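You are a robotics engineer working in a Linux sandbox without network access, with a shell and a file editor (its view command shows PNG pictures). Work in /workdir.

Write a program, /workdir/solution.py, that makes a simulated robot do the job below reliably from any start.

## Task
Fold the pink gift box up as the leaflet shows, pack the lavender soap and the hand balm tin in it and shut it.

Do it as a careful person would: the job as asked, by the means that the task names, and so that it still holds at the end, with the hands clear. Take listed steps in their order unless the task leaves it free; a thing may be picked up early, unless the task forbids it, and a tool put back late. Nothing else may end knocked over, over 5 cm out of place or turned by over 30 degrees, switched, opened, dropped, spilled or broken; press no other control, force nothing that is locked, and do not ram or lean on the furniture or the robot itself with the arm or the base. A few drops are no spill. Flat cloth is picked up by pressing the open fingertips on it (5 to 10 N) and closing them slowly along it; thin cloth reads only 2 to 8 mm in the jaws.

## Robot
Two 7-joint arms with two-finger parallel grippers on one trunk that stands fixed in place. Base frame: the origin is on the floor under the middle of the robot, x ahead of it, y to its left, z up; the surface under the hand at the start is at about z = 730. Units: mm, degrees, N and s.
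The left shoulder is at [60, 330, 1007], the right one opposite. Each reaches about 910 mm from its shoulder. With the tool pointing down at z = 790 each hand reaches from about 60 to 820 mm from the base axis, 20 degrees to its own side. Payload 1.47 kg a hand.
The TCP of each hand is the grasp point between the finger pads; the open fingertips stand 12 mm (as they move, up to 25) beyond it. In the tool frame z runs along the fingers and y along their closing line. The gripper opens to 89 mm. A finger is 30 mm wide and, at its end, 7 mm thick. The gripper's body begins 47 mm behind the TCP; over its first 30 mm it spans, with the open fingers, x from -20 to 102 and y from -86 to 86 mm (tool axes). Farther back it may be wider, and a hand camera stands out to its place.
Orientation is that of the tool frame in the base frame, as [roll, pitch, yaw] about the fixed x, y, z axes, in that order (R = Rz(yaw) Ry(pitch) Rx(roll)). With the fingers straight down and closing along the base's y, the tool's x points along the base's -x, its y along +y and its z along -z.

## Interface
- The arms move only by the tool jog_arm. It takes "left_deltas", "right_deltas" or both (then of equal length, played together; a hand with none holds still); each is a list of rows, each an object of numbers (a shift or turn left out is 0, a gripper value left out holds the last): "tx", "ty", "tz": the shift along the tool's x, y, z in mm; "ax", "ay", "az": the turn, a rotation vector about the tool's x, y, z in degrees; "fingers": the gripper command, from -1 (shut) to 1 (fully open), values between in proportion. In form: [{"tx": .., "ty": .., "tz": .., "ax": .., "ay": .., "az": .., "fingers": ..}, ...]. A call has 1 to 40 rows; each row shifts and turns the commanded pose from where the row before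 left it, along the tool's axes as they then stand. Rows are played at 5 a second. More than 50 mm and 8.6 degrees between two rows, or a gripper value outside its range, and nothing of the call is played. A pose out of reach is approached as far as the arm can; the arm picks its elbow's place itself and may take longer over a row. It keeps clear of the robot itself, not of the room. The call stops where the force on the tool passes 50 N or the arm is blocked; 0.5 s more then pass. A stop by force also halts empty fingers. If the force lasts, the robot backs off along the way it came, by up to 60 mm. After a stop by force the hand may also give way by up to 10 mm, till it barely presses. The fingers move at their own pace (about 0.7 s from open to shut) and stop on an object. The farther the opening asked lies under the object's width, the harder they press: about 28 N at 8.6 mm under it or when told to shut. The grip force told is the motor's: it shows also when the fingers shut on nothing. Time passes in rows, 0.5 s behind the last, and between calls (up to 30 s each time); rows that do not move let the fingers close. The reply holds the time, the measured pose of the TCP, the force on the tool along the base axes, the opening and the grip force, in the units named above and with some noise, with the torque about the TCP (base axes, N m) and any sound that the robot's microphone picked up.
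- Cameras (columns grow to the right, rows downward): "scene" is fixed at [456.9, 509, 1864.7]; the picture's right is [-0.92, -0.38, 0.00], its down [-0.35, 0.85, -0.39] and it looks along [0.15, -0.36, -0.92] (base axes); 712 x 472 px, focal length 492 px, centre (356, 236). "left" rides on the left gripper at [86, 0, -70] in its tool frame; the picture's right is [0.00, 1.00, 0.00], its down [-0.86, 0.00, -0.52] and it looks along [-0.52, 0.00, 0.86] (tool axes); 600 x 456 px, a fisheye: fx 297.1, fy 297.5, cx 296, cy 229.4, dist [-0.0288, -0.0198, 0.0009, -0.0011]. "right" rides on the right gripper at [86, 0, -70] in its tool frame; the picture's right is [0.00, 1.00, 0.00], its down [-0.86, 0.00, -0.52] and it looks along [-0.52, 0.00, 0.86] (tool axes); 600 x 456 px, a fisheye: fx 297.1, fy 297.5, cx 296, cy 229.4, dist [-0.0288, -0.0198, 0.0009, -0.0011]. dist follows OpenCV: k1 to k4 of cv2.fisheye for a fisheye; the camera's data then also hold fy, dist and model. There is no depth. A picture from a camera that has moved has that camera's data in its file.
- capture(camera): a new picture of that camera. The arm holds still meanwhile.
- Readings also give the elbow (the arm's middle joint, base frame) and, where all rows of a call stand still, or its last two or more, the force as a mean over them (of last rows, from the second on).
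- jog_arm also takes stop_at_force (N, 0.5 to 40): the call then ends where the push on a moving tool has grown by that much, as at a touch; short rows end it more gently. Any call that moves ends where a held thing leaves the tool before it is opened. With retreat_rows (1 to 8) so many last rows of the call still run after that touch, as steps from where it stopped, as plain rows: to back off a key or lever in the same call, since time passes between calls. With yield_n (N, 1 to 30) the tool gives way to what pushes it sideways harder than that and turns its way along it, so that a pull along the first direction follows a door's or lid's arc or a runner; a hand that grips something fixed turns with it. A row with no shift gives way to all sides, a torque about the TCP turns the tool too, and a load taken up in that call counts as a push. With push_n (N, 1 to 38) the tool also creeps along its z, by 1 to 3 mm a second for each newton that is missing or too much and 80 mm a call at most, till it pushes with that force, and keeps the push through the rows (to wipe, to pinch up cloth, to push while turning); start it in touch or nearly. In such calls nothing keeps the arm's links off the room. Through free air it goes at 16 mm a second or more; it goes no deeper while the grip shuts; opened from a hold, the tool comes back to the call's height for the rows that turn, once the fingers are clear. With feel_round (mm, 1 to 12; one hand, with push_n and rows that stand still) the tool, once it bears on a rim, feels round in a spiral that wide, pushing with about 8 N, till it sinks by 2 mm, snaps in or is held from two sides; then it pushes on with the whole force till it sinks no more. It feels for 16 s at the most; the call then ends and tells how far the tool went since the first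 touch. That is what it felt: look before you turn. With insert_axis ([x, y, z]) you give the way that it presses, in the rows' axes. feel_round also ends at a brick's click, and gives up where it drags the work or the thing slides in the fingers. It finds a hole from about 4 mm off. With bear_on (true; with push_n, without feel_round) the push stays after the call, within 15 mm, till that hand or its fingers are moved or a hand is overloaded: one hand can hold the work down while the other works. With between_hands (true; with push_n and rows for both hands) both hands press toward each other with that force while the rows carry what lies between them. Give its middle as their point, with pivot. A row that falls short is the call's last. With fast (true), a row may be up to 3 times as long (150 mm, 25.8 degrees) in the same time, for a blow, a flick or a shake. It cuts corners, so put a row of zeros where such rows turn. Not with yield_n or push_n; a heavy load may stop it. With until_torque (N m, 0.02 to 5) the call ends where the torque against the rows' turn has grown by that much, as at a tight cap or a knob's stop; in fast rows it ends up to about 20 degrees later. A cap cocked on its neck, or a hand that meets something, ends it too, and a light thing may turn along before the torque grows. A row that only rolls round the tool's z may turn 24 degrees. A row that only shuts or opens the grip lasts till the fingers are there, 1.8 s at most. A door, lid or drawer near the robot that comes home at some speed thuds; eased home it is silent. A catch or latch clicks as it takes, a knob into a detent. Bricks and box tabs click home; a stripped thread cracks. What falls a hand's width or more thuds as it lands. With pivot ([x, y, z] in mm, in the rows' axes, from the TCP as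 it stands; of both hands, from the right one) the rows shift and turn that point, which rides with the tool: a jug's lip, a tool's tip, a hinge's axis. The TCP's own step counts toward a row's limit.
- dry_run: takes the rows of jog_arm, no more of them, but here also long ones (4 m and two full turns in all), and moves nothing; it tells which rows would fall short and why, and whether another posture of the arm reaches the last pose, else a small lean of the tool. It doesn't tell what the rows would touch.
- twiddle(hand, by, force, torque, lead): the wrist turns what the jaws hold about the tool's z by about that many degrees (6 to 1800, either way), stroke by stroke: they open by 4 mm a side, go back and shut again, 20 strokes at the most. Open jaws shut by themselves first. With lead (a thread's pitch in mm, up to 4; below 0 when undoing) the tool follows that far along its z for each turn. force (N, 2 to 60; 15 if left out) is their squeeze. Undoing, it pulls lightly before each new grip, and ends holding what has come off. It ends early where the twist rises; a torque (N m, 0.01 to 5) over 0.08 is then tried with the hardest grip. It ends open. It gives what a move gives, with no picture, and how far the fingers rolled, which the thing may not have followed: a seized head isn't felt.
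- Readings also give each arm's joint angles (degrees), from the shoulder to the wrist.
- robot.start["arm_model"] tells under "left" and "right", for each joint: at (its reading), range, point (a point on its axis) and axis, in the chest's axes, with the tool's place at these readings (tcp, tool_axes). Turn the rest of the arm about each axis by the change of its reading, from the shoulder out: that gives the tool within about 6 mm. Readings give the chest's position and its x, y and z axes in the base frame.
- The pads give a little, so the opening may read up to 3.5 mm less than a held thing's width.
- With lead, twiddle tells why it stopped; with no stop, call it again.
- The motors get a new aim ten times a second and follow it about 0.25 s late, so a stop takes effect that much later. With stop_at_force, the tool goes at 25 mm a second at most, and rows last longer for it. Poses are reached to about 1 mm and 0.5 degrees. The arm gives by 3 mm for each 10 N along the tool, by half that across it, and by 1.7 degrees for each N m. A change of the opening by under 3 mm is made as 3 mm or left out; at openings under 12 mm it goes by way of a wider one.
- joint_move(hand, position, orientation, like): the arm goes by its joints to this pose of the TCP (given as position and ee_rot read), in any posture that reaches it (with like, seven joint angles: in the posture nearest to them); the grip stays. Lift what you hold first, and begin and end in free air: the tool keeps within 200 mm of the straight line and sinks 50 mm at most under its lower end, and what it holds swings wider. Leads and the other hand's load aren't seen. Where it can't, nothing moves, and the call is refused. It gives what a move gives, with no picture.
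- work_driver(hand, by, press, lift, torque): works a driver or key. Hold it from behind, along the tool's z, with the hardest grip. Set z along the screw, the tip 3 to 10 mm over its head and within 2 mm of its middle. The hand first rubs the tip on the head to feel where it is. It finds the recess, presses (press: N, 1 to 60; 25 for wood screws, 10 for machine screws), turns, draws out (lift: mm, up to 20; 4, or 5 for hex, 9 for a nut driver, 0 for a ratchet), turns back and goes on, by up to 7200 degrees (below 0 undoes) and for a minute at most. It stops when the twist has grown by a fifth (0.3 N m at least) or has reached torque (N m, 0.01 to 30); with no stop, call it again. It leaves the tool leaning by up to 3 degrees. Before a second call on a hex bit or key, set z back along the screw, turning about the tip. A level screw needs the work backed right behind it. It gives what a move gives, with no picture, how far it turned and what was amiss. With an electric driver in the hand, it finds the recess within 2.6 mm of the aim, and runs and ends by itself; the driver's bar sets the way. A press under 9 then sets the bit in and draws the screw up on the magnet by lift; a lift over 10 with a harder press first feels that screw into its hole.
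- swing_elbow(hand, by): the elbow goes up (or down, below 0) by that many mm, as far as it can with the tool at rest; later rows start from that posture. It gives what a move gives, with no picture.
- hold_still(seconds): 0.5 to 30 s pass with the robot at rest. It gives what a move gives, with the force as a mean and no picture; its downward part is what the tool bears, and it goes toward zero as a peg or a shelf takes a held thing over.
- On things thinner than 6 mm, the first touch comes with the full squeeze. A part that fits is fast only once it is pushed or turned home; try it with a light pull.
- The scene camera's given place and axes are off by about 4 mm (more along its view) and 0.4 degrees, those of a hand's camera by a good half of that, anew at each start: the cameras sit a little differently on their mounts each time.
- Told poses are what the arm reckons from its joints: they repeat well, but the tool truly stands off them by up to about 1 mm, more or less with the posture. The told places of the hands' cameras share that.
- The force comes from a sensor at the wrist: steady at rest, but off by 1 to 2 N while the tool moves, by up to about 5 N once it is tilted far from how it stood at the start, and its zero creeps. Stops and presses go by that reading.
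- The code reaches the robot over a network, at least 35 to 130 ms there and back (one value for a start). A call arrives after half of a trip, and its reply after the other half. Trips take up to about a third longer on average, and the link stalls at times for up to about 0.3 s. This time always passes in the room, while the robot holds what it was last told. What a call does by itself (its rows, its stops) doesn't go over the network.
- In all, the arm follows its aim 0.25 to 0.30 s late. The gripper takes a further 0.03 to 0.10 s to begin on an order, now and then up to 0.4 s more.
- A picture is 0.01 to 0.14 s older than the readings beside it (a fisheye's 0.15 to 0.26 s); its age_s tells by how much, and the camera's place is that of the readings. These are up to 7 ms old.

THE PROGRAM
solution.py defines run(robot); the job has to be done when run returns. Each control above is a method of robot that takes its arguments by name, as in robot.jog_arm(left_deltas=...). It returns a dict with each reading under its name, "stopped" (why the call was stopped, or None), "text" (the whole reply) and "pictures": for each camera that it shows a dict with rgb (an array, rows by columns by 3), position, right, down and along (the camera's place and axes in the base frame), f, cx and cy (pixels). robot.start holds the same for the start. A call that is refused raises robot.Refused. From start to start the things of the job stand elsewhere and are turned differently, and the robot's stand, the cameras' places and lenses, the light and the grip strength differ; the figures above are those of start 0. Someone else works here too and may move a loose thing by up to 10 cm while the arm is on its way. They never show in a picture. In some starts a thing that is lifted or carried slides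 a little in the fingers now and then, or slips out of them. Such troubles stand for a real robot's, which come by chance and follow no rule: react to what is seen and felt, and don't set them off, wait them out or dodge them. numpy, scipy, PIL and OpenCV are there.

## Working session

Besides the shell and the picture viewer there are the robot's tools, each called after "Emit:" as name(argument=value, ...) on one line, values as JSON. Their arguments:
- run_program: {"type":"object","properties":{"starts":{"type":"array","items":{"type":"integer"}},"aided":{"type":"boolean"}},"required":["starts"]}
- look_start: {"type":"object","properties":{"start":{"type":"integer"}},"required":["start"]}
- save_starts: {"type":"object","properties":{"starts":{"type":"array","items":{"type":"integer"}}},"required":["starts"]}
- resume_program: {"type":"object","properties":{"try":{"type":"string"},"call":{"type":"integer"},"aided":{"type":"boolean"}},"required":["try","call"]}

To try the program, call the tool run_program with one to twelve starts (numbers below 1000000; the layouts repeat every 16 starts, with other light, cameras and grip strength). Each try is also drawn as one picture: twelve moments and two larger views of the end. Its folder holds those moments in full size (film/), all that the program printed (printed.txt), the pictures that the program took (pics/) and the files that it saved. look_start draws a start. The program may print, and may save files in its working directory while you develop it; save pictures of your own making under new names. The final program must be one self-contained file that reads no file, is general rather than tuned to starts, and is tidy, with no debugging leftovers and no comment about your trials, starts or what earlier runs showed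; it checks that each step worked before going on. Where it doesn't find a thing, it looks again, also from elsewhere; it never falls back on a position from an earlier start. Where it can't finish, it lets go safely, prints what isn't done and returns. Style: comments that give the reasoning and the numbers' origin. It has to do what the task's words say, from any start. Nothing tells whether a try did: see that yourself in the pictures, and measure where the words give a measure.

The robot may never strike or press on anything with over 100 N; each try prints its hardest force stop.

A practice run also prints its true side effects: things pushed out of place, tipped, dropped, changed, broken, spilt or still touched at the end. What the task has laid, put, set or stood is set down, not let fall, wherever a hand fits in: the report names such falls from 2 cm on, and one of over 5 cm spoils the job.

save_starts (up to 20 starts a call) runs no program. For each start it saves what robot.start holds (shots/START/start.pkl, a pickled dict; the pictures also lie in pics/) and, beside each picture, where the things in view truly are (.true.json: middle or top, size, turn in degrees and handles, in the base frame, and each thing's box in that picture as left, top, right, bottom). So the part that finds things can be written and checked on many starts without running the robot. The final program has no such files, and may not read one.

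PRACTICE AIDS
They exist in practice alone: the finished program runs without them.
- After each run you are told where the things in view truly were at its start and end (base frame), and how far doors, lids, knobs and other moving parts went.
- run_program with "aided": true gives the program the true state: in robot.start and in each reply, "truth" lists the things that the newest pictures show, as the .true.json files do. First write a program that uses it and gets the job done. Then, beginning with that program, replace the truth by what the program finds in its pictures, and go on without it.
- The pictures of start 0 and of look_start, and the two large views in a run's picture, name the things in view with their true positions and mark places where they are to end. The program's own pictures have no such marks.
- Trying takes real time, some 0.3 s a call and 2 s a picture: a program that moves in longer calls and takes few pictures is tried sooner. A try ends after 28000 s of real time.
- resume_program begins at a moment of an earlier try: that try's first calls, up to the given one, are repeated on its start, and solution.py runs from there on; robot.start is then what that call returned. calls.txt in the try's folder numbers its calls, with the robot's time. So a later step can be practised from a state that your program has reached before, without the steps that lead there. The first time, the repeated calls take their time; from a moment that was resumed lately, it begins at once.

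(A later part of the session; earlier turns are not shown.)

View /workdir/dev/a.png

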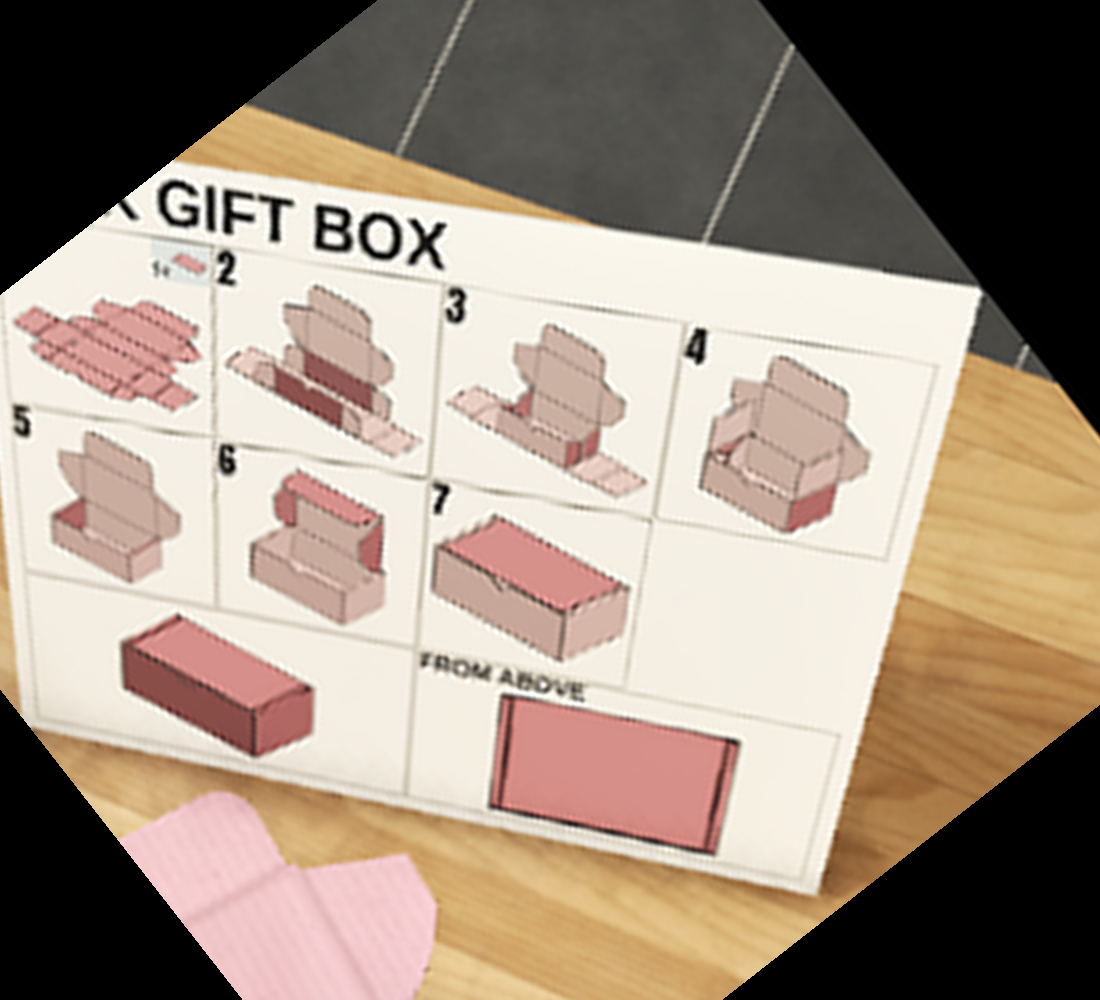

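Emit:
run_program(starts=[100,101,102,103,104,105,106,107,108,109,110,111])

```text
start 100: the program ran to its end; ended at 708 s after 423 calls; force stops 0; side effects: none; picture: runs/057_start100/film.png
truly, at the start (base frame, mm): pink gift box middle [492.0, -113.0, 731.0], turned -50.0 degrees; lavender soap middle [589.0, 306.0, 739.0], turned -43.0 degrees; pink gift box inside top [496.0, -110.0, 732.0], turned -50.0 degrees; hand balm tin middle [572.0, -386.0, 739.0], turned -67.0 degrees; pink gift box left lid wing middle [554.0, 69.0, 731.0], turned to 0.0 degrees (shut 90.0, open 0.0); pink gift box left back ear middle [486.0, 20.0, 731.0], turned to 0.0 degrees (shut 90.0, open 0.0); pink gift box left inner wall middle [375.0, 28.0, 731.0], turned to -0.0 degrees (shut 90.0, open 0.0); pink gift box left wall top middle [396.0, 3.0, 731.0], turned to -0.0 degrees (shut 90.0, open 0.0); pink gift box left outer wall middle [417.0, -23.0, 731.0], turned to -0.0 degrees (shut 90.0, open 0.0); pink gift box lid middle [618.0, -8.0, 731.0], turned to -0.0 degrees (shut 90.0, open 0.0); pink gift box front wall middle [430.0, -165.0, 731.0], turned to 0.0 degrees (shut 90.0, open 0.0); pink gift box back wall middle [555.0, -60.0, 731.0], turned to -0.0 degrees (shut 90.0, open 0.0); pink gift box right front ear middle [499.0, -245.0, 731.0], turned to -0.0 degrees (shut 90.0, open 0.0); pink gift box tuck flap middle [677.0, 41.0, 731.0], turned to -0.0 degrees (shut 90.0, open 0.0); pink gift box left front ear middle [363.0, -83.0, 731.0], turned to -0.0 degrees (shut 90.0, open 0.0); pink gift box right outer wall middle [567.0, -202.0, 731.0], turned to -0.0 degrees (shut 90.0, open 0.0)
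truly, at the end (base frame, mm): pink gift box right wall top middle [530.0, 80.0, 793.0], turned to 88.4 degrees (shut 90.0, open 0.0); pink gift box left wall top middle [526.0, -87.0, 793.0], turned to 88.4 degrees (shut 90.0, open 0.0); pink gift box right outer wall middle [530.0, 83.0, 762.0], turned to 89.6 degrees (shut 90.0, open 0.0); pink gift box left outer wall middle [526.0, -89.0, 762.0], turned to 89.6 degrees (shut 90.0, open 0.0); pink gift box left inner wall middle [526.0, -84.0, 763.0], turned to 90.9 degrees (shut 90.0, open 0.0); pink gift box right inner wall middle [530.0, 77.0, 763.0], turned to 90.9 degrees (shut 90.0, open 0.0); pink gift box lid middle [528.0, -3.0, 791.0], turned to 91.1 degrees (shut 90.0, open 0.0); pink gift box back wall middle [478.0, -2.0, 762.0], turned to 91.2 degrees (shut 90.0, open 0.0); pink gift box front wall middle [579.0, -5.0, 762.0], turned to 89.2 degrees (shut 90.0, open 0.0)
truly, parts that move: pink gift box left lid wing turns from 90 (shut) to 0 (open) degrees: 0 at the start, 0 to 155.7 on the way, 89.1 at the end; pink gift box left back ear turns from 90 (shut) to 0 (open) degrees: 0 at the start, -14.2 to 154.1 on the way, 89.5 at the end; pink gift box left inner wall turns from 90 (shut) to 0 (open) degrees: -0 at the start, -0 to 95 on the way, 90.9 at the end; pink gift box left wall top turns from 90 (shut) to 0 (open) degrees: -0 at the start, -0 to 100.5 on the way, 88.4 at the end; pink gift box left outer wall turns from 90 (shut) to 0 (open) degrees: -0 at the start, -0 to 90.4 on the way, 89.6 at the end; pink gift box lid turns from 90 (shut) to 0 (open) degrees: -0 at the start, -2 to 91.1 on the way, 91.1 at the end; pink gift box front wall turns from 90 (shut) to 0 (open) degrees: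 0 at the start, 0 to 147.7 on the way, 89.2 at the end; pink gift box back wall turns from 90 (shut) to 0 (open) degrees: -0 at the start, -0 to 147.6 on the way, 91.2 at the end
The box is folded, packed and shut.

start 101: the program ran to its end; ended at 749 s after 424 calls; force stops 0; side effects: none; picture: runs/057_start101/film.png
truly, at the start (base frame, mm): pink gift box middle [568.0, 11.0, 731.0], turned -86.0 degrees; lavender soap middle [601.0, 408.0, 739.0], turned 7.0 degrees; pink gift box inside top [572.0, 11.0, 732.0], turned -86.0 degrees; hand balm tin middle [562.0, -248.0, 739.0], turned -109.0 degrees; pink gift box left inner wall middle [556.0, 193.0, 731.0], turned to -0.0 degrees (shut 90.0, open 0.0); pink gift box right front ear middle [496.0, -100.0, 731.0], turned to -0.0 degrees (shut 90.0, open 0.0); pink gift box left wall top middle [558.0, 161.0, 731.0], turned to -0.0 degrees (shut 90.0, open 0.0); pink gift box right inner wall middle [581.0, -172.0, 731.0], turned to -0.0 degrees (shut 90.0, open 0.0); pink gift box right wall top middle [579.0, -139.0, 731.0], turned to -0.0 degrees (shut 90.0, open 0.0); pink gift box right outer wall middle [577.0, -106.0, 731.0], turned to -0.0 degrees (shut 90.0, open 0.0); pink gift box left outer wall middle [560.0, 128.0, 731.0], turned to -0.0 degrees (shut 90.0, open 0.0); pink gift box front wall middle [487.0, 5.0, 731.0], turned to 0.0 degrees (shut 90.0, open 0.0); pink gift box left front ear middle [481.0, 111.0, 731.0], turned to -0.0 degrees (shut 90.0, open 0.0); pink gift box left back ear middle [641.0, 122.0, 731.0], turned to 0.0 degrees (shut 90.0, open 0.0); pink gift box right back ear middle [656.0, -89.0, 731.0], turned to 0.0 degrees (shut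 90.0, open 0.0); pink gift box left lid wing middle [725.0, 122.0, 731.0], turned to 0.0 degrees (shut 90.0, open 0.0)
truly, at the end (base frame, mm): pink gift box right wall top middle [530.0, 82.0, 793.0], turned to 87.9 degrees (shut 90.0, open 0.0); pink gift box left wall top middle [531.0, -85.0, 793.0], turned to 87.8 degrees (shut 90.0, open 0.0); pink gift box right outer wall middle [530.0, 85.0, 762.0], turned to 89.6 degrees (shut 90.0, open 0.0); pink gift box left outer wall middle [531.0, -87.0, 762.0], turned to 89.6 degrees (shut 90.0, open 0.0); pink gift box right inner wall middle [530.0, 79.0, 763.0], turned to 91.4 degrees (shut 90.0, open 0.0); pink gift box left lid wing middle [531.0, -79.0, 768.0], turned to 89.3 degrees (shut 90.0, open 0.0); pink gift box left inner wall middle [531.0, -82.0, 763.0], turned to 91.5 degrees (shut 90.0, open 0.0); pink gift box lid middle [531.0, -1.0, 791.0], turned to 91.1 degrees (shut 90.0, open 0.0); pink gift box back wall middle [480.0, -2.0, 762.0], turned to 91.2 degrees (shut 90.0, open 0.0); pink gift box front wall middle [582.0, -1.0, 762.0], turned to 89.2 degrees (shut 90.0, open 0.0)
truly, parts that move: pink gift box left inner wall turns from 90 (shut) to 0 (open) degrees: -0 at the start, -0 to 106 on the way, 91.5 at the end; pink gift box right front ear turns from 90 (shut) to 0 (open) degrees: -0 at the start, -27.7 to 150.5 on the way, 89.4 at the end; pink gift box left wall top turns from 90 (shut) to 0 (open) degrees: -0 at the start, -0.1 to 100.8 on the way, 87.8 at the end; pink gift box right inner wall turns from 90 (shut) to 0 (open) degrees: -0 at the start, -0 to 96.5 on the way, 91.4 at the end; pink gift box right wall top turns from 90 (shut) to 0 (open) degrees: -0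 at the start, -0.3 to 100.7 on the way, 87.9 at the end; pink gift box right outer wall turns from 90 (shut) to 0 (open) degrees: -0 at the start, -0.1 to 90.4 on the way, 89.6 at the end; pink gift box left outer wall turns from 90 (shut) to 0 (open) degrees: -0 at the start, -0 to 90.4 on the way, 89.6 at the end; pink gift box front wall turns from 90 (shut) to 0 (open) degrees: 0 at the start, 0 to 149.6 on the way, 89.2 at the end
The box is folded, packed and shut.

start 102: the program ran to its end; ended at 711 s after 423 calls; force stops 0; side effects: none; picture: runs/057_start102/film.png
truly, at the start (base frame, mm): pink gift box middle [535.0, -73.0, 731.0], turned -63.0 degrees; lavender soap middle [622.0, 237.0, 739.0], turned 21.0 degrees; pink gift box inside top [539.0, -71.0, 732.0], turned -63.0 degrees; hand balm tin middle [633.0, -356.0, 739.0], turned -103.0 degrees; pink gift box left inner wall middle [451.0, 90.0, 731.0], turned to -0.0 degrees (shut 90.0, open 0.0); pink gift box left wall top middle [466.0, 61.0, 731.0], turned to -0.0 degrees (shut 90.0, open 0.0); pink gift box right front ear middle [512.0, -204.0, 731.0], turned to -0.0 degrees (shut 90.0, open 0.0); pink gift box left outer wall middle [481.0, 31.0, 731.0], turned to -0.0 degrees (shut 90.0, open 0.0); pink gift box left back ear middle [558.0, 58.0, 731.0], turned to 0.0 degrees (shut 90.0, open 0.0); pink gift box left front ear middle [415.0, -16.0, 731.0], turned to -0.0 degrees (shut 90.0, open 0.0); pink gift box front wall middle [463.0, -110.0, 731.0], turned to 0.0 degrees (shut 90.0, open 0.0); pink gift box right wall top middle [604.0, -206.0, 731.0], turned to -0.0 degrees (shut 90.0, open 0.0); pink gift box right outer wall middle [589.0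, -177.0, 731.0], turned to -0.0 degrees (shut 90.0, open 0.0); pink gift box right inner wall middle [619.0, -235.0, 731.0], turned to -0.0 degrees (shut 90.0, open 0.0); pink gift box left lid wing middle [634.0, 92.0, 731.0], turned to 0.0 degrees (shut 90.0, open 0.0); pink gift box back wall middle [608.0, -35.0, 731.0], turned to -0.0 degrees (shut 90.0, open 0.0)
truly, at the end (base frame, mm): pink gift box right wall top middle [532.0, 83.0, 793.0], turned to 88.5 degrees (shut 90.0, open 0.0); pink gift box left wall top middle [530.0, -85.0, 793.0], turned to 88.1 degrees (shut 90.0, open 0.0); pink gift box right outer wall middle [532.0, 85.0, 762.0], turned to 89.6 degrees (shut 90.0, open 0.0); pink gift box left outer wall middle [530.0, -87.0, 762.0], turned to 89.6 degrees (shut 90.0, open 0.0); pink gift box right inner wall middle [532.0, 80.0, 763.0], turned to 90.8 degrees (shut 90.0, open 0.0); pink gift box left lid wing middle [530.0, -79.0, 768.0], turned to 89.1 degrees (shut 90.0, open 0.0); pink gift box left inner wall middle [530.0, -82.0, 763.0], turned to 91.2 degrees (shut 90.0, open 0.0); pink gift box lid middle [531.0, -1.0, 791.0], turned to 91.1 degrees (shut 90.0, open 0.0); pink gift box back wall middle [480.0, 0.0, 762.0], turned to 91.2 degrees (shut 90.0, open 0.0); pink gift box front wall middle [582.0, -2.0, 762.0], turned to 89.2 degrees (shut 90.0, open 0.0)
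truly, parts that move: pink gift box left inner wall turns from 90 (shut) to 0 (open) degrees: -0 at the start, -0 to 95.8 on the way, 91.2 at the end; pink gift box left wall top turns from 90 (shut) to 0 (open) degrees: -0 at the start, -0.1 to 102 on the way, 88.1 at the end; pink gift box right front ear turns from 90 (shut) to 0 (open) degrees: -0 at the start, -27.7 to 151.8 on the way, 89.4 at the end; pink gift box left outer wall turns from 90 (shut) to 0 (open) degrees: -0 at the start, -0 to 90.4 on the way, 89.6 at the end; pink gift box left back ear turns from 90 (shut) to 0 (open) degrees: 0 at the start, -21.7 to 156.7 on the way, 89.5 at the end; pink gift box left front ear turns from 90 (shut) to 0 (open) degrees: -0 at the start, -27.7 to 151.6 on the way, 89.4 at the end; pink gift box front wall turns from 90 (shut) to 0 (open) degrees: 0 at the start, 0 to 149.4 on the way, 89.2 at the end; pink gift box right wall top turns from 90 (shut) to 0 (open) degrees: -0 at the start, -0.3 to 100.4 on the way, 88.5 at the end
The box is folded, packed and shut.

start 103: the program ran to its end; ended at 805 s after 479 calls; force stops 0; side effects: none; picture: runs/057_start103/film.png
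truly, at the start (base frame, mm): pink gift box middle [602.0, 35.0, 731.0], turned -158.0 degrees; lavender soap middle [562.0, 350.0, 739.0], turned -35.0 degrees; pink gift box inside top [604.0, 31.0, 732.0], turned -158.0 degrees; hand balm tin middle [596.0, -255.0, 739.0], turned -100.0 degrees; pink gift box right front ear middle [474.0, 70.0, 731.0], turned to -0.0 degrees (shut 90.0, open 0.0); pink gift box right lid wing middle [570.0, -154.0, 731.0], turned to 0.0 degrees (shut 90.0, open 0.0); pink gift box right inner wall middle [433.0, -33.0, 731.0], turned to -0.0 degrees (shut 90.0, open 0.0); pink gift box right back ear middle [534.0, -79.0, 731.0], turned to 0.0 degrees (shut 90.0, open 0.0); pink gift box right wall top middle [463.0, -21.0, 731.0], turned to -0.0 degrees (shut 90.0, open 0.0); pink gift box front wall middle [572.0, 111.0, 731.0], turned to 0.0 degrees (shut 90.0, open 0.0); pink gift box right outer wall middle [494.0, -9.0, 731.0], turned to -0.0 degrees (shut 90.0, open 0.0); pink gift box lid middle [663.0, -116.0, 731.0], turned to -0.0 degrees (shut 90.0, open 0.0); pink gift box back wall middle [633.0, -41.0, 731.0], turned to -0.0 degrees (shut 90.0, open 0.0); pink gift box left front ear middle [671.0, 149.0, 731.0], turned to -0.0 degrees (shut 90.0, open 0.0); pink gift box tuck flap middle [692.0, -188.0, 731.0], turned to -0.0 degrees (shut 90.0, open 0.0); pink gift box left outer wall middle [711.0, 79.0, 731.0], turned to -0.0 degrees (shut 90.0, open 0.0)
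truly, at the end (base frame, mm): pink gift box right wall top middle [531.0, 81.0, 793.0], turned to 87.9 degrees (shut 90.0, open 0.0); pink gift box left wall top middle [530.0, -86.0, 793.0], turned to 87.9 degrees (shut 90.0, open 0.0); pink gift box right outer wall middle [531.0, 83.0, 762.0], turned to 89.6 degrees (shut 90.0, open 0.0); pink gift box left outer wall middle [530.0, -89.0, 762.0], turned to 89.6 degrees (shut 90.0, open 0.0); pink gift box right inner wall middle [531.0, 78.0, 763.0], turned to 91.4 degrees (shut 90.0, open 0.0); pink gift box left lid wing middle [530.0, -80.0, 768.0], turned to 91.3 degrees (shut 90.0, open 0.0); pink gift box left inner wall middle [530.0, -83.0, 763.0], turned to 91.4 degrees (shut 90.0, open 0.0); pink gift box lid middle [531.0, -3.0, 791.0], turned to 91.1 degrees (shut 90.0, open 0.0); pink gift box back wall middle [480.0, -2.0, 762.0], turned to 91.2 degrees (shut 90.0, open 0.0); pink gift box front wall middle [582.0, -3.0, 762.0], turned to 89.2 degrees (shut 90.0, open 0.0); gift box leaflet middle [928.0, 127.0, 863.0], turned -83.0 degrees
truly, parts that move: pink gift box right front ear turns from 90 (shut) to 0 (open) degrees: -0 at the start, -23.9 to 151.6 on the way, 89.4 at the end; pink gift box right lid wing turns from 90 (shut) to 0 (open) degrees: 0 at the start, -0.9 to 155.7 on the way, 89.1 at the end; pink gift box right inner wall turns from 90 (shut) to 0 (open) degrees: -0 at the start, -0 to 105.9 on the way, 91.4 at the end; pink gift box right back ear turns from 90 (shut) to 0 (open) degrees: 0 at the start, -18 to 153.8 on the way, 89.5 at the end; pink gift box right wall top turns from 90 (shut) to 0 (open) degrees: -0 at the start, -0.3 to 100.4 on the way, 87.9 at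 the end; pink gift box front wall turns from 90 (shut) to 0 (open) degrees: 0 at the start, 0 to 147.9 on the way, 89.2 at the end; pink gift box right outer wall turns from 90 (shut) to 0 (open) degrees: -0 at the start, -0.1 to 90.4 on the way, 89.6 at the end; pink gift box lid turns from 90 (shut) to 0 (open) degrees: -0 at the start, -2.1 to 91.1 on the way, 91.1 at the end
While moving the hand balm tin aside, the hand balm tin is not in the jaws.
While packing the lavender soap, the lavender soap slipped from the left hand.
The box is folded, packed and shut.

start 104: the program ran to its end; ended at 712 s after 424 calls; force stops 0; side effects: none; picture: runs/057_start104/film.png
truly, at the start (base frame, mm): pink gift box middle [499.0, 27.0, 731.0], turned -37.0 degrees; lavender soap middle [556.0, 389.0, 739.0], turned 175.0 degrees; pink gift box inside top [502.0, 31.0, 732.0], turned -37.0 degrees; hand balm tin middle [579.0, -291.0, 739.0], turned -122.0 degrees; pink gift box right front ear middle [536.0, -100.0, 731.0], turned to -0.0 degrees (shut 90.0, open 0.0); pink gift box right inner wall middle [646.0, -82.0, 731.0], turned to -0.0 degrees (shut 90.0, open 0.0); pink gift box left back ear middle [462.0, 155.0, 731.0], turned to 0.0 degrees (shut 90.0, open 0.0); pink gift box right wall top middle [620.0, -62.0, 731.0], turned to -0.0 degrees (shut 90.0, open 0.0); pink gift box left wall top middle [379.0, 117.0, 731.0], turned to -0.0 degrees (shut 90.0, open 0.0); pink gift box left inner wall middle [353.0, 137.0, 731.0], turned to -0.0 degrees (shut 90.0, open 0.0); pink gift box left outer wall middle [406.0, 97.0, 731.0], turned to -0.0 degrees (shut 90.0, open 0.0); pink gift box left lid wing middle [516.0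, 219.0, 731.0], turned to 0.0 degrees (shut 90.0, open 0.0); pink gift box right outer wall middle [593.0, -42.0, 731.0], turned to -0.0 degrees (shut 90.0, open 0.0); pink gift box back wall middle [548.0, 93.0, 731.0], turned to -0.0 degrees (shut 90.0, open 0.0); pink gift box left front ear middle [367.0, 26.0, 731.0], turned to -0.0 degrees (shut 90.0, open 0.0); pink gift box lid middle [597.0, 158.0, 731.0], turned to -0.0 degrees (shut 90.0, open 0.0)
truly, at the end (base frame, mm): pink gift box right wall top middle [526.0, 80.0, 793.0], turned to 87.9 degrees (shut 90.0, open 0.0); pink gift box left wall top middle [523.0, -87.0, 793.0], turned to 88.2 degrees (shut 90.0, open 0.0); pink gift box left outer wall middle [523.0, -89.0, 762.0], turned to 89.6 degrees (shut 90.0, open 0.0); pink gift box right outer wall middle [526.0, 83.0, 762.0], turned to 89.6 degrees (shut 90.0, open 0.0); pink gift box left lid wing middle [523.0, -81.0, 768.0], turned to 89.1 degrees (shut 90.0, open 0.0); pink gift box left inner wall middle [523.0, -84.0, 763.0], turned to 91.1 degrees (shut 90.0, open 0.0); pink gift box right inner wall middle [526.0, 78.0, 763.0], turned to 91.4 degrees (shut 90.0, open 0.0); pink gift box lid middle [525.0, -3.0, 791.0], turned to 91.1 degrees (shut 90.0, open 0.0); pink gift box back wall middle [474.0, -2.0, 762.0], turned to 91.2 degrees (shut 90.0, open 0.0); pink gift box front wall middle [576.0, -4.0, 762.0], turned to 89.2 degrees (shut 90.0, open 0.0)
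truly, parts that move: pink gift box right front ear turns from 90 (shut) to 0 (open) degrees: -0 at the start, -26.1 to 149.4 on the way, 89.4 at the end; pink gift box right inner wall turns from 90 (shut) to 0 (open) degrees: -0 at the start, -0 to 107 on the way, 91.4 at the end; pink gift box left back ear turns from 90 (shut) to 0 (open) degrees: 0 at the start, -21.5 to 155.5 on the way, 89.5 at the end; pink gift box right wall top turns from 90 (shut) to 0 (open) degrees: -0 at the start, -0.3 to 100.7 on the way, 87.9 at the end; pink gift box left wall top turns from 90 (shut) to 0 (open) degrees: -0 at the start, -0.1 to 100.8 on the way, 88.2 at the end; pink gift box left inner wall turns from 90 (shut) to 0 (open) degrees: -0 at the start, -0 to 106.1 on the way, 91.1 at the end; pink gift box left outer wall turns from 90 (shut) to 0 (open) degrees: -0 at the start, -0 to 90.4 on the way, 89.6 at the end; pink gift box left lid wing turns from 90 (shut) to 0 (open) degrees: 0 at the start, 0 to 156.2 on the way, 89.1 at the end
The box is folded, packed and shut.

start 105: the program ran to its end; ended at 734 s after 425 calls; force stops 0; side effects: none; picture: runs/057_start105/film.png
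truly, at the start (base frame, mm): pink gift box middle [591.0, -70.0, 731.0], turned -77.0 degrees; lavender soap middle [671.0, 257.0, 739.0], turned -167.0 degrees; pink gift box inside top [595.0, -69.0, 732.0], turned -77.0 degrees; hand balm tin middle [643.0, -357.0, 739.0], turned -107.0 degrees; pink gift box left front ear middle [490.0, 16.0, 731.0], turned to -0.0 degrees (shut 90.0, open 0.0); pink gift box left inner wall middle [551.0, 109.0, 731.0], turned to -0.0 degrees (shut 90.0, open 0.0); pink gift box left wall top middle [558.0, 77.0, 731.0], turned to -0.0 degrees (shut 90.0, open 0.0); pink gift box left outer wall middle [566.0, 44.0, 731.0], turned to -0.0 degrees (shut 90.0, open 0.0); pink gift box right front ear middle [536.0, -191.0, 731.0], turned to -0.0 degrees (shut 90.0, open 0.0); pink gift box left back ear middle [647.0, 51.0, 731.0], turned to 0.0 degrees (shut 90.0, open 0.0); pink gift box front wall middle [511.0, -88.0, 731.0], turned to 0.0 degrees (shut 90.0, open 0.0); pink gift box right outer wall middle [617.0, -184.0, 731.0], turned to -0.0 degrees (shut 90.0, open 0.0); pink gift box right wall top middle [624.0, -217.0, 731.0], turned to -0.0 degrees (shut 90.0, open 0.0); pink gift box right inner wall middle [631.0, -248.0, 731.0], turned to -0.0 degrees (shut 90.0, open 0.0); pink gift box back wall middle [671.0, -52.0, 731.0], turned to -0.0 degrees (shut 90.0, open 0.0); pink gift box left lid wing middle [729.0, 64.0, 731.0], turned to 0.0 degrees (shut 90.0, open 0.0)
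truly, at the end (base frame, mm): pink gift box right wall top middle [561.0, 85.0, 793.0], turned to 88.0 degrees (shut 90.0, open 0.0); pink gift box left wall top middle [561.0, -82.0, 793.0], turned to 88.2 degrees (shut 90.0, open 0.0); pink gift box right outer wall middle [561.0, 88.0, 762.0], turned to 89.6 degrees (shut 90.0, open 0.0); pink gift box right lid wing middle [561.0, 79.0, 768.0], turned to 89.1 degrees (shut 90.0, open 0.0); pink gift box left outer wall middle [561.0, -84.0, 762.0], turned to 89.6 degrees (shut 90.0, open 0.0); pink gift box right inner wall middle [561.0, 82.0, 763.0], turned to 91.3 degrees (shut 90.0, open 0.0); pink gift box left lid wing middle [561.0, -76.0, 768.0], turned to 89.3 degrees (shut 90.0, open 0.0); pink gift box left inner wall middle [561.0, -79.0, 763.0], turned to 91.1 degrees (shut 90.0, open 0.0); pink gift box lid middle [561.0, 2.0, 791.0], turned to 91.1 degrees (shut 90.0, open 0.0); pink gift box back wall middle [511.0, 1.0, 762.0], turned to 91.2 degrees (shut 90.0, open 0.0); pink gift box front wall middle [613.0, 2.0, 762.0], turned to 89.2 degrees (shut 90.0, open 0.0)
truly, parts that move: pink gift box left front ear turns from 90 (shut) to 0 (open) degrees: -0 at the start, -27.7 to 151.7 on the way, 89.4 at the end; pink gift box left inner wall turns from 90 (shut) to 0 (open) degrees: -0 at the start, -0 to 95.1 on the way, 91.1 at the end; pink gift box left wall top turns from 90 (shut) to 0 (open) degrees: -0 at the start, -0.1 to 102.6 on the way, 88.2 at the end; pink gift box left outer wall turns from 90 (shut) to 0 (open) degrees: -0 at the start, -0 to 90.4 on the way, 89.6 at the end; pink gift box right front ear turns from 90 (shut) to 0 (open) degrees: -0 at the start, -27.7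 to 147.8 on the way, 89.4 at the end; pink gift box left back ear turns from 90 (shut) to 0 (open) degrees: 0 at the start, -14.9 to 154.9 on the way, 89.5 at the end; pink gift box front wall turns from 90 (shut) to 0 (open) degrees: 0 at the start, 0 to 149.7 on the way, 89.2 at the end; pink gift box right outer wall turns from 90 (shut) to 0 (open) degrees: -0 at the start, -0.1 to 90.4 on the way, 89.6 at the end
The box is folded, packed and shut.

start 106: the program ran to its end; ended at 746 s after 424 calls; force stops 0; side effects: none; picture: runs/057_start106/film.png
truly, at the start (base frame, mm): pink gift box middle [560.0, 48.0, 731.0], turned -106.0 degrees; lavender soap middle [633.0, 289.0, 739.0], turned -112.0 degrees; pink gift box inside top [564.0, 47.0, 732.0], turned -106.0 degrees; hand balm tin middle [621.0, -380.0, 739.0], turned -87.0 degrees; pink gift box right inner wall middle [511.0, -128.0, 731.0], turned to -0.0 degrees (shut 90.0, open 0.0); pink gift box right wall top middle [520.0, -97.0, 731.0], turned to -0.0 degrees (shut 90.0, open 0.0); pink gift box right front ear middle [454.0, -32.0, 731.0], turned to -0.0 degrees (shut 90.0, open 0.0); pink gift box right outer wall middle [529.0, -65.0, 731.0], turned to -0.0 degrees (shut 90.0, open 0.0); pink gift box left front ear middle [512.0, 172.0, 731.0], turned to -0.0 degrees (shut 90.0, open 0.0); pink gift box right back ear middle [609.0, -76.0, 731.0], turned to 0.0 degrees (shut 90.0, open 0.0); pink gift box front wall middle [482.0, 70.0, 731.0], turned to 0.0 degrees (shut 90.0, open 0.0); pink gift box left outer wall middle [592.0, 161.0, 731.0], turned to -0.0 degrees (shut 90.0, open 0.0); pink gift box left wall top middle [601.0, 193.0, 731.0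], turned to -0.0 degrees (shut 90.0, open 0.0); pink gift box left inner wall middle [610.0, 224.0, 731.0], turned to -0.0 degrees (shut 90.0, open 0.0); pink gift box right lid wing middle [691.0, -93.0, 731.0], turned to 0.0 degrees (shut 90.0, open 0.0); pink gift box back wall middle [640.0, 26.0, 731.0], turned to -0.0 degrees (shut 90.0, open 0.0)
truly, at the end (base frame, mm): pink gift box right wall top middle [528.0, 84.0, 793.0], turned to 88.0 degrees (shut 90.0, open 0.0); pink gift box left wall top middle [527.0, -83.0, 793.0], turned to 88.2 degrees (shut 90.0, open 0.0); pink gift box right outer wall middle [528.0, 87.0, 762.0], turned to 89.6 degrees (shut 90.0, open 0.0); pink gift box right lid wing middle [527.0, 78.0, 768.0], turned to 89.2 degrees (shut 90.0, open 0.0); pink gift box left outer wall middle [527.0, -85.0, 762.0], turned to 89.6 degrees (shut 90.0, open 0.0); pink gift box right inner wall middle [527.0, 82.0, 763.0], turned to 91.3 degrees (shut 90.0, open 0.0); pink gift box left lid wing middle [527.0, -77.0, 768.0], turned to 90.2 degrees (shut 90.0, open 0.0); pink gift box left inner wall middle [527.0, -80.0, 763.0], turned to 91.1 degrees (shut 90.0, open 0.0); pink gift box lid middle [527.0, 1.0, 791.0], turned to 91.1 degrees (shut 90.0, open 0.0); pink gift box back wall middle [477.0, 1.0, 762.0], turned to 91.2 degrees (shut 90.0, open 0.0); pink gift box front wall middle [579.0, 0.0, 762.0], turned to 89.2 degrees (shut 90.0, open 0.0)
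truly, parts that move: pink gift box right inner wall turns from 90 (shut) to 0 (open) degrees: -0 at the start, -0 to 99.9 on the way, 91.3 at the end; pink gift box right wall top turns from 90 (shut) to 0 (open) degrees: -0 at the start, -0.3 to 100.7 on the way, 88 at the end; pink gift box right front ear turns from 90 (shut) to 0 (open) degrees: -0 at the start, -27.7 to 150.4 on the way, 89.4 at the end; pink gift box right outer wall turns from 90 (shut) to 0 (open) degrees: -0 at the start, -0.2 to 90.4 on the way, 89.6 at the end; pink gift box left front ear turns from 90 (shut) to 0 (open) degrees: -0 at the start, -27.7 to 153.2 on the way, 89.4 at the end; pink gift box right back ear turns from 90 (shut) to 0 (open) degrees: 0 at the start, -21.6 to 154.7 on the way, 89.5 at the end; pink gift box front wall turns from 90 (shut) to 0 (open) degrees: 0 at the start, 0 to 149.2 on the way, 89.2 at the end; pink gift box left outer wall turns from 90 (shut) to 0 (open) degrees: -0 at the start, -0 to 90.4 on the way, 89.6 at the end
The box is folded, packed and shut.

start 107: the program ran to its end; ended at 743 s after 432 calls; force stops 0; side effects: none; picture: runs/057_start107/film.png
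truly, at the start (base frame, mm): pink gift box middle [586.0, -58.0, 731.0], turned -39.0 degrees; lavender soap middle [625.0, 297.0, 739.0], turned -67.0 degrees; pink gift box inside top [589.0, -54.0, 732.0], turned -39.0 degrees; hand balm tin middle [662.0, -334.0, 739.0], turned -77.0 degrees; pink gift box right front ear middle [618.0, -187.0, 731.0], turned to -0.0 degrees (shut 90.0, open 0.0); pink gift box left lid wing middle [611.0, 133.0, 731.0], turned to 0.0 degrees (shut 90.0, open 0.0); pink gift box front wall middle [535.0, -121.0, 731.0], turned to 0.0 degrees (shut 90.0, open 0.0); pink gift box left back ear middle [555.0, 71.0, 731.0], turned to 0.0 degrees (shut 90.0, open 0.0); pink gift box left inner wall middle [444.0, 58.0, 731.0], turned to -0.0 degrees (shut 90.0, open 0.0); pink gift box right outer wall middle [677.0, -131.0, 731.0], turned to -0.0 degrees (shut 90.0, open 0.0); pink gift box left wall top middle [469.0, 37.0, 731.0], turned to -0.0 degrees (shut 90.0, open 0.0); pink gift box right wall top middle [703.0, -152.0, 731.0], turned to -0.0 degrees (shut 90.0, open 0.0); pink gift box right inner wall middle [728.0, -173.0, 731.0], turned to -0.0 degrees (shut 90.0, open 0.0); pink gift box left outer wall middle [495.0, 16.0, 731.0], turned to -0.0 degrees (shut 90.0, open 0.0); pink gift box left front ear middle [453.0, -53.0, 731.0], turned to -0.0 degrees (shut 90.0, open 0.0); pink gift box lid middle [689.0, 69.0, 731.0], turned to -0.0 degrees (shut 90.0, open 0.0)
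truly, at the end (base frame, mm): pink gift box right wall top middle [546.0, 86.0, 793.0], turned to 88.3 degrees (shut 90.0, open 0.0); pink gift box left wall top middle [548.0, -81.0, 793.0], turned to 88.3 degrees (shut 90.0, open 0.0); pink gift box right outer wall middle [546.0, 89.0, 762.0], turned to 89.6 degrees (shut 90.0, open 0.0); pink gift box right inner wall middle [546.0, 84.0, 763.0], turned to 91.1 degrees (shut 90.0, open 0.0); pink gift box left outer wall middle [548.0, -83.0, 762.0], turned to 89.6 degrees (shut 90.0, open 0.0); pink gift box left lid wing middle [548.0, -75.0, 768.0], turned to 89.2 degrees (shut 90.0, open 0.0); pink gift box left inner wall middle [548.0, -78.0, 763.0], turned to 91.1 degrees (shut 90.0, open 0.0); pink gift box lid middle [547.0, 3.0, 791.0], turned to 91.1 degrees (shut 90.0, open 0.0); pink gift box back wall middle [497.0, 2.0, 762.0], turned to 91.2 degrees (shut 90.0, open 0.0); pink gift box front wall middle [598.0, 3.0, 762.0], turned to 89.2 degrees (shut 90.0, open 0.0)
truly, parts that move: pink gift box right front ear turns from 90 (shut) to 0 (open) degrees: -0 at the start, -23.6 to 148.6 on the way, 89.4 at the end; pink gift box left lid wing turns from 90 (shut) to 0 (open) degrees: 0 at the start, -1.4 to 157.2 on the way, 89.2 at the end; pink gift box front wall turns from 90 (shut) to 0 (open) degrees: 0 at the start, 0 to 147.8 on the way, 89.2 at the end; pink gift box left back ear turns from 90 (shut) to 0 (open) degrees: 0 at the start, -16.1 to 155.8 on the way, 89.5 at the end; pink gift box left inner wall turns from 90 (shut) to 0 (open) degrees: -0 at the start, -0 to 95.8 on the way, 91.1 at the end; pink gift box right outer wall turns from 90 (shut) to 0 (open) degrees: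 -0 at the start, -0 to 90.4 on the way, 89.6 at the end; pink gift box left wall top turns from 90 (shut) to 0 (open) degrees: -0 at the start, -0 to 100.4 on the way, 88.3 at the end; pink gift box right wall top turns from 90 (shut) to 0 (open) degrees: -0 at the start, -0.3 to 100.5 on the way, 88.3 at the end
While packing the lavender soap, the lavender soap is not in the jaws.
The box is folded, packed and shut.

start 108: the program ran to its end; ended at 761 s after 440 calls; force stops 0; side effects: none; picture: runs/057_start108/film.png
truly, at the start (base frame, mm): pink gift box middle [618.0, -38.0, 731.0], turned -114.0 degrees; lavender soap middle [715.0, 367.0, 739.0], turned -133.0 degrees; pink gift box inside top [622.0, -40.0, 732.0], turned -114.0 degrees; hand balm tin middle [617.0, -288.0, 739.0], turned -95.0 degrees; pink gift box left front ear middle [589.0, 91.0, 731.0], turned to -0.0 degrees (shut 90.0, open 0.0); pink gift box right inner wall middle [542.0, -204.0, 731.0], turned to -0.0 degrees (shut 90.0, open 0.0); pink gift box right front ear middle [501.0, -101.0, 731.0], turned to -0.0 degrees (shut 90.0, open 0.0); pink gift box right wall top middle [556.0, -175.0, 731.0], turned to -0.0 degrees (shut 90.0, open 0.0); pink gift box front wall middle [544.0, -4.0, 731.0], turned to 0.0 degrees (shut 90.0, open 0.0); pink gift box right outer wall middle [570.0, -145.0, 731.0], turned to -0.0 degrees (shut 90.0, open 0.0); pink gift box left outer wall middle [667.0, 68.0, 731.0], turned to -0.0 degrees (shut 90.0, open 0.0); pink gift box left wall top middle [681.0, 99.0, 731.0], turned to -0.0 degrees (shut 90.0, open 0.0); pink gift box left inner wall middle [694.0, 128.0, 731.0], turned to -0.0 degrees (shut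 90.0, open 0.0); pink gift box right back ear middle [648.0, -168.0, 731.0], turned to 0.0 degrees (shut 90.0, open 0.0); pink gift box left back ear middle [735.0, 25.0, 731.0], turned to 0.0 degrees (shut 90.0, open 0.0); pink gift box right lid wing middle [725.0, -197.0, 731.0], turned to 0.0 degrees (shut 90.0, open 0.0)
truly, at the end (base frame, mm): pink gift box right wall top middle [557.0, 85.0, 793.0], turned to 88.5 degrees (shut 90.0, open 0.0); pink gift box left wall top middle [557.0, -83.0, 793.0], turned to 87.8 degrees (shut 90.0, open 0.0); pink gift box right outer wall middle [557.0, 87.0, 762.0], turned to 89.6 degrees (shut 90.0, open 0.0); pink gift box left outer wall middle [557.0, -85.0, 762.0], turned to 89.6 degrees (shut 90.0, open 0.0); pink gift box right inner wall middle [557.0, 82.0, 763.0], turned to 90.8 degrees (shut 90.0, open 0.0); pink gift box left inner wall middle [557.0, -80.0, 763.0], turned to 91.5 degrees (shut 90.0, open 0.0); pink gift box lid middle [557.0, 1.0, 791.0], turned to 91.1 degrees (shut 90.0, open 0.0); pink gift box back wall middle [506.0, 1.0, 762.0], turned to 91.2 degrees (shut 90.0, open 0.0); pink gift box front wall middle [608.0, 1.0, 762.0], turned to 89.2 degrees (shut 90.0, open 0.0)
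truly, parts that move: pink gift box left front ear turns from 90 (shut) to 0 (open) degrees: -0 at the start, -21.4 to 152.1 on the way, 89.4 at the end; pink gift box right inner wall turns from 90 (shut) to 0 (open) degrees: -0 at the start, -0 to 95.7 on the way, 90.8 at the end; pink gift box right front ear turns from 90 (shut) to 0 (open) degrees: -0 at the start, -21.4 to 152.1 on the way, 89.4 at the end; pink gift box right wall top turns from 90 (shut) to 0 (open) degrees: -0 at the start, -0.3 to 100.9 on the way, 88.5 at the end; pink gift box front wall turns from 90 (shut) to 0 (open) degrees: 0 at the start, 0 to 147.1 on the way, 89.2 at the end; pink gift box right outer wall turns from 90 (shut) to 0 (open) degrees: -0 at the start, -0 to 90.4 on the way, 89.6 at the end; pink gift box left outer wall turns from 90 (shut) to 0 (open) degrees: -0 at the start, -0 to 90.4 on the way, 89.6 at the end; pink gift box left wall top turns from 90 (shut) to 0 (open) degrees: -0 at the start, -0.1 to 100.8 on the way, 87.8 at the end
The box is folded, packed and shut.

start 109: the program ran to its end; ended at 775 s after 464 calls; force stops 0; side effects: none; picture: runs/057_start109/film.png
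truly, at the start (base frame, mm): pink gift box middle [581.0, 11.0, 731.0], turned -121.0 degrees; lavender soap middle [597.0, 308.0, 739.0], turned 88.0 degrees; pink gift box inside top [584.0, 9.0, 732.0], turned -121.0 degrees; hand balm tin middle [603.0, -326.0, 739.0], turned -60.0 degrees; pink gift box right inner wall middle [486.0, -146.0, 731.0], turned to -0.0 degrees (shut 90.0, open 0.0); pink gift box right wall top middle [503.0, -118.0, 731.0], turned to -0.0 degrees (shut 90.0, open 0.0); pink gift box right outer wall middle [520.0, -89.0, 731.0], turned to -0.0 degrees (shut 90.0, open 0.0); pink gift box right front ear middle [457.0, -38.0, 731.0], turned to -0.0 degrees (shut 90.0, open 0.0); pink gift box right back ear middle [595.0, -121.0, 731.0], turned to 0.0 degrees (shut 90.0, open 0.0); pink gift box front wall middle [511.0, 53.0, 731.0], turned to 0.0 degrees (shut 90.0, open 0.0); pink gift box left front ear middle [566.0, 143.0, 731.0], turned to -0.0 degrees (shut 90.0, open 0.0); pink gift box right lid wing middle [669.0, -160.0, 731.0], turned to 0.0 degrees (shut 90.0, open 0.0); pink gift box left outer wall middle [641.0, 111.0, 731.0], turned to -0.0 degrees (shut 90.0, open 0.0); pink gift box back wall middle [651.0, -32.0, 731.0], turned to -0.0 degrees (shut 90.0, open 0.0); pink gift box left wall top middle [658.0, 140.0, 731.0], turned to -0.0 degrees (shut 90.0, open 0.0); pink gift box left inner wall middle [675.0, 167.0, 731.0], turned to -0.0 degrees (shut 90.0, open 0.0)
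truly, at the end (base frame, mm): pink gift box right wall top middle [525.0, 84.0, 793.0], turned to 88.2 degrees (shut 90.0, open 0.0); pink gift box left wall top middle [528.0, -84.0, 793.0], turned to 88.1 degrees (shut 90.0, open 0.0); pink gift box right outer wall middle [525.0, 86.0, 762.0], turned to 89.6 degrees (shut 90.0, open 0.0); pink gift box right inner wall middle [526.0, 81.0, 763.0], turned to 91.2 degrees (shut 90.0, open 0.0); pink gift box left outer wall middle [528.0, -86.0, 762.0], turned to 89.6 degrees (shut 90.0, open 0.0); pink gift box left inner wall middle [528.0, -81.0, 763.0], turned to 91.2 degrees (shut 90.0, open 0.0); pink gift box lid middle [527.0, 0.0, 791.0], turned to 91.1 degrees (shut 90.0, open 0.0); pink gift box back wall middle [477.0, -1.0, 762.0], turned to 91.2 degrees (shut 90.0, open 0.0); pink gift box front wall middle [578.0, 1.0, 762.0], turned to 89.2 degrees (shut 90.0, open 0.0)
truly, parts that move: pink gift box right inner wall turns from 90 (shut) to 0 (open) degrees: -0 at the start, -0 to 95.7 on the way, 91.2 at the end; pink gift box right wall top turns from 90 (shut) to 0 (open) degrees: -0 at the start, -0.3 to 100.7 on the way, 88.2 at the end; pink gift box right outer wall turns from 90 (shut) to 0 (open) degrees: -0 at the start, -0.2 to 90.4 on the way, 89.6 at the end; pink gift box right front ear turns from 90 (shut) to 0 (open) degrees: -0 at the start, -26.3 to 152.8 on the way, 89.4 at the end; pink gift box right back ear turns from 90 (shut) to 0 (open) degrees: 0 at the start, -20.7 to 155.8 on the way, 89.5 at the end; pink gift box front wall turns from 90 (shut) to 0 (open) degrees: 0 at the start, 0 to 148.8 on the way, 89.2 at the end; pink gift box left front ear turns from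 90 (shut) to 0 (open) degrees: -0 at the start, -26.3 to 147.9 on the way, 89.4 at the end; pink gift box right lid wing turns from 90 (shut) to 0 (open) degrees: 0 at the start, -1.1 to 157.7 on the way, 89.1 at the end
While packing the lavender soap, the lavender soap slipped from the left hand.
The box is folded, packed and shut.

start 110: the program ran to its end; ended at 804 s after 461 calls; force stops 0; side effects: none; picture: runs/057_start110/film.png
truly, at the start (base frame, mm): pink gift box middle [552.0, 116.0, 731.0], turned -132.0 degrees; lavender soap middle [566.0, 408.0, 739.0], turned 57.0 degrees; pink gift box inside top [555.0, 113.0, 732.0], turned -132.0 degrees; hand balm tin middle [547.0, -243.0, 739.0], turned -75.0 degrees; pink gift box front wall middle [491.0, 171.0, 731.0], turned to 0.0 degrees (shut 90.0, open 0.0); pink gift box right front ear middle [421.0, 91.0, 731.0], turned to -0.0 degrees (shut 90.0, open 0.0); pink gift box left front ear middle [563.0, 248.0, 731.0], turned to -0.0 degrees (shut 90.0, open 0.0); pink gift box right outer wall middle [473.0, 29.0, 731.0], turned to -0.0 degrees (shut 90.0, open 0.0); pink gift box left outer wall middle [630.0, 203.0, 731.0], turned to -0.0 degrees (shut 90.0, open 0.0); pink gift box right wall top middle [451.0, 4.0, 731.0], turned to -0.0 degrees (shut 90.0, open 0.0); pink gift box left wall top middle [653.0, 227.0, 731.0], turned to -0.0 degrees (shut 90.0, open 0.0); pink gift box right inner wall middle [429.0, -20.0, 731.0], turned to -0.0 degrees (shut 90.0, open 0.0); pink gift box left inner wall middle [674.0, 251.0, 731.0], turned to -0.0 degrees (shut 90.0, open 0.0); pink gift box back wall middle [613.0, 61.0, 731.0], turned to -0.0 degrees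 (shut 90.0, open 0.0); pink gift box right back ear middle [540.0, -16.0, 731.0], turned to 0.0 degrees (shut 90.0, open 0.0); pink gift box left back ear middle [682.0, 140.0, 731.0], turned to 0.0 degrees (shut 90.0, open 0.0)
truly, at the end (base frame, mm): pink gift box right wall top middle [521.0, 83.0, 793.0], turned to 87.9 degrees (shut 90.0, open 0.0); pink gift box left wall top middle [521.0, -84.0, 793.0], turned to 88.3 degrees (shut 90.0, open 0.0); pink gift box right outer wall middle [521.0, 86.0, 762.0], turned to 89.6 degrees (shut 90.0, open 0.0); pink gift box left outer wall middle [521.0, -86.0, 762.0], turned to 89.6 degrees (shut 90.0, open 0.0); pink gift box right inner wall middle [521.0, 81.0, 763.0], turned to 91.4 degrees (shut 90.0, open 0.0); pink gift box left inner wall middle [521.0, -81.0, 763.0], turned to 91.1 degrees (shut 90.0, open 0.0); pink gift box lid middle [521.0, 0.0, 791.0], turned to 91.1 degrees (shut 90.0, open 0.0); pink gift box back wall middle [471.0, 0.0, 762.0], turned to 91.2 degrees (shut 90.0, open 0.0); pink gift box front wall middle [572.0, 0.0, 762.0], turned to 89.2 degrees (shut 90.0, open 0.0); gift box leaflet middle [914.0, 112.0, 863.0], turned -98.0 degrees
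truly, parts that move: pink gift box front wall turns from 90 (shut) to 0 (open) degrees: 0 at the start, 0 to 148.5 on the way, 89.2 at the end; pink gift box right front ear turns from 90 (shut) to 0 (open) degrees: -0 at the start, -25.7 to 148.8 on the way, 89.4 at the end; pink gift box left front ear turns from 90 (shut) to 0 (open) degrees: -0 at the start, -25.7 to 150.8 on the way, 89.4 at the end; pink gift box right outer wall turns from 90 (shut) to 0 (open) degrees: -0 at the start, -0 to 90.4 on the way, 89.6 at the end; pink gift box left outer wall turns from 90 (shut) to 0 (open) degrees: -0 at the start, -0 to 90.4 on the way, 89.6 at the end; pink gift box right wall top turns from 90 (shut) to 0 (open) degrees: -0 at the start, -0.3 to 101.5 on the way, 87.9 at the end; pink gift box left wall top turns from 90 (shut) to 0 (open) degrees: -0 at the start, -0.3 to 100.6 on the way, 88.3 at the end; pink gift box right inner wall turns from 90 (shut) to 0 (open) degrees: -0 at the start, -0 to 103.7 on the way, 91.4 at the end
While moving the lavender soap aside, the lavender soap slipped from the left hand.
While packing the hand balm tin, the hand balm tin slipped from the right hand.
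The box is folded, packed and shut.

start 111: the program ran to its end; ended at 741 s after 422 calls; force stops 0; side effects: none; picture: runs/057_start111/film.png
truly, at the start (base frame, mm): pink gift box middle [472.0, 24.0, 731.0], turned -84.0 degrees; lavender soap middle [514.0, 354.0, 739.0], turned -150.0 degrees; pink gift box inside top [476.0, 24.0, 732.0], turned -84.0 degrees; hand balm tin middle [589.0, -244.0, 739.0], turned -83.0 degrees; pink gift box right inner wall middle [491.0, -158.0, 731.0], turned to -0.0 degrees (shut 90.0, open 0.0); pink gift box right wall top middle [488.0, -126.0, 731.0], turned to -0.0 degrees (shut 90.0, open 0.0); pink gift box right outer wall middle [484.0, -93.0, 731.0], turned to -0.0 degrees (shut 90.0, open 0.0); pink gift box right back ear middle [563.0, -73.0, 731.0], turned to 0.0 degrees (shut 90.0, open 0.0); pink gift box right front ear middle [403.0, -90.0, 731.0], turned to -0.0 degrees (shut 90.0, open 0.0); pink gift box right lid wing middle [645.0, -59.0, 731.0], turned to 0.0 degrees (shut 90.0, open 0.0); pink gift box left inner wall middle [453.0, 205.0, 731.0], turned to -0.0 degrees (shut 90.0, open 0.0); pink gift box left wall top middle [456.0, 173.0, 731.0], turned to -0.0 degrees (shut 90.0, open 0.0); pink gift box back wall middle [554.0, 32.0, 731.0], turned to -0.0 degrees (shut 90.0, open 0.0); pink gift box left outer wall middle [460.0, 140.0, 731.0], turned to -0.0 degrees (shut 90.0, open 0.0); pink gift box left front ear middle [381.0, 120.0, 731.0], turned to -0.0 degrees (shut 90.0, open 0.0); pink gift box front wall middle [391.0, 15.0, 731.0], turned to 0.0 degrees (shut 90.0, open 0.0)
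truly, at the end (base frame, mm): pink gift box right wall top middle [520.0, 82.0, 793.0], turned to 88.4 degrees (shut 90.0, open 0.0); pink gift box left wall top middle [519.0, -86.0, 793.0], turned to 87.9 degrees (shut 90.0, open 0.0); pink gift box right outer wall middle [520.0, 84.0, 762.0], turned to 89.6 degrees (shut 90.0, open 0.0); pink gift box right inner wall middle [520.0, 79.0, 763.0], turned to 90.9 degrees (shut 90.0, open 0.0); pink gift box left outer wall middle [519.0, -88.0, 762.0], turned to 89.6 degrees (shut 90.0, open 0.0); pink gift box left inner wall middle [519.0, -83.0, 763.0], turned to 91.4 degrees (shut 90.0, open 0.0); pink gift box lid middle [520.0, -2.0, 791.0], turned to 91.1 degrees (shut 90.0, open 0.0); pink gift box back wall middle [469.0, -2.0, 762.0], turned to 91.2 degrees (shut 90.0, open 0.0); pink gift box front wall middle [571.0, -2.0, 762.0], turned to 89.2 degrees (shut 90.0, open 0.0); gift box leaflet middle [894.0, 78.0, 863.0], turned -92.0 degrees
truly, parts that move: pink gift box right inner wall turns from 90 (shut) to 0 (open) degrees: -0 at the start, -0 to 95.1 on the way, 90.9 at the end; pink gift box right wall top turns from 90 (shut) to 0 (open) degrees: -0 at the start, -0.3 to 101.5 on the way, 88.4 at the end; pink gift box right outer wall turns from 90 (shut) to 0 (open) degrees: -0 at the start, -0 to 90.4 on the way, 89.6 at the end; pink gift box right back ear turns from 90 (shut) to 0 (open) degrees: 0 at the start, -16.8 to 154.9 on the way, 89.5 at the end; pink gift box right front ear turns from 90 (shut) to 0 (open) degrees: -0 at the start, -23 to 153.3 on the way, 89.4 at the end; pink gift box right lid wing turns from 90 (shut) to 0 (open) degrees: 0 at the start, -1.1 to 156.8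 on the way, 89.1 at the end; pink gift box left inner wall turns from 90 (shut) to 0 (open) degrees: -0 at the start, -0 to 106.5 on the way, 91.4 at the end; pink gift box left wall top turns from 90 (shut) to 0 (open) degrees: -0 at the start, -0 to 101.2 on the way, 87.9 at the end
The box is folded, packed and shut.
```

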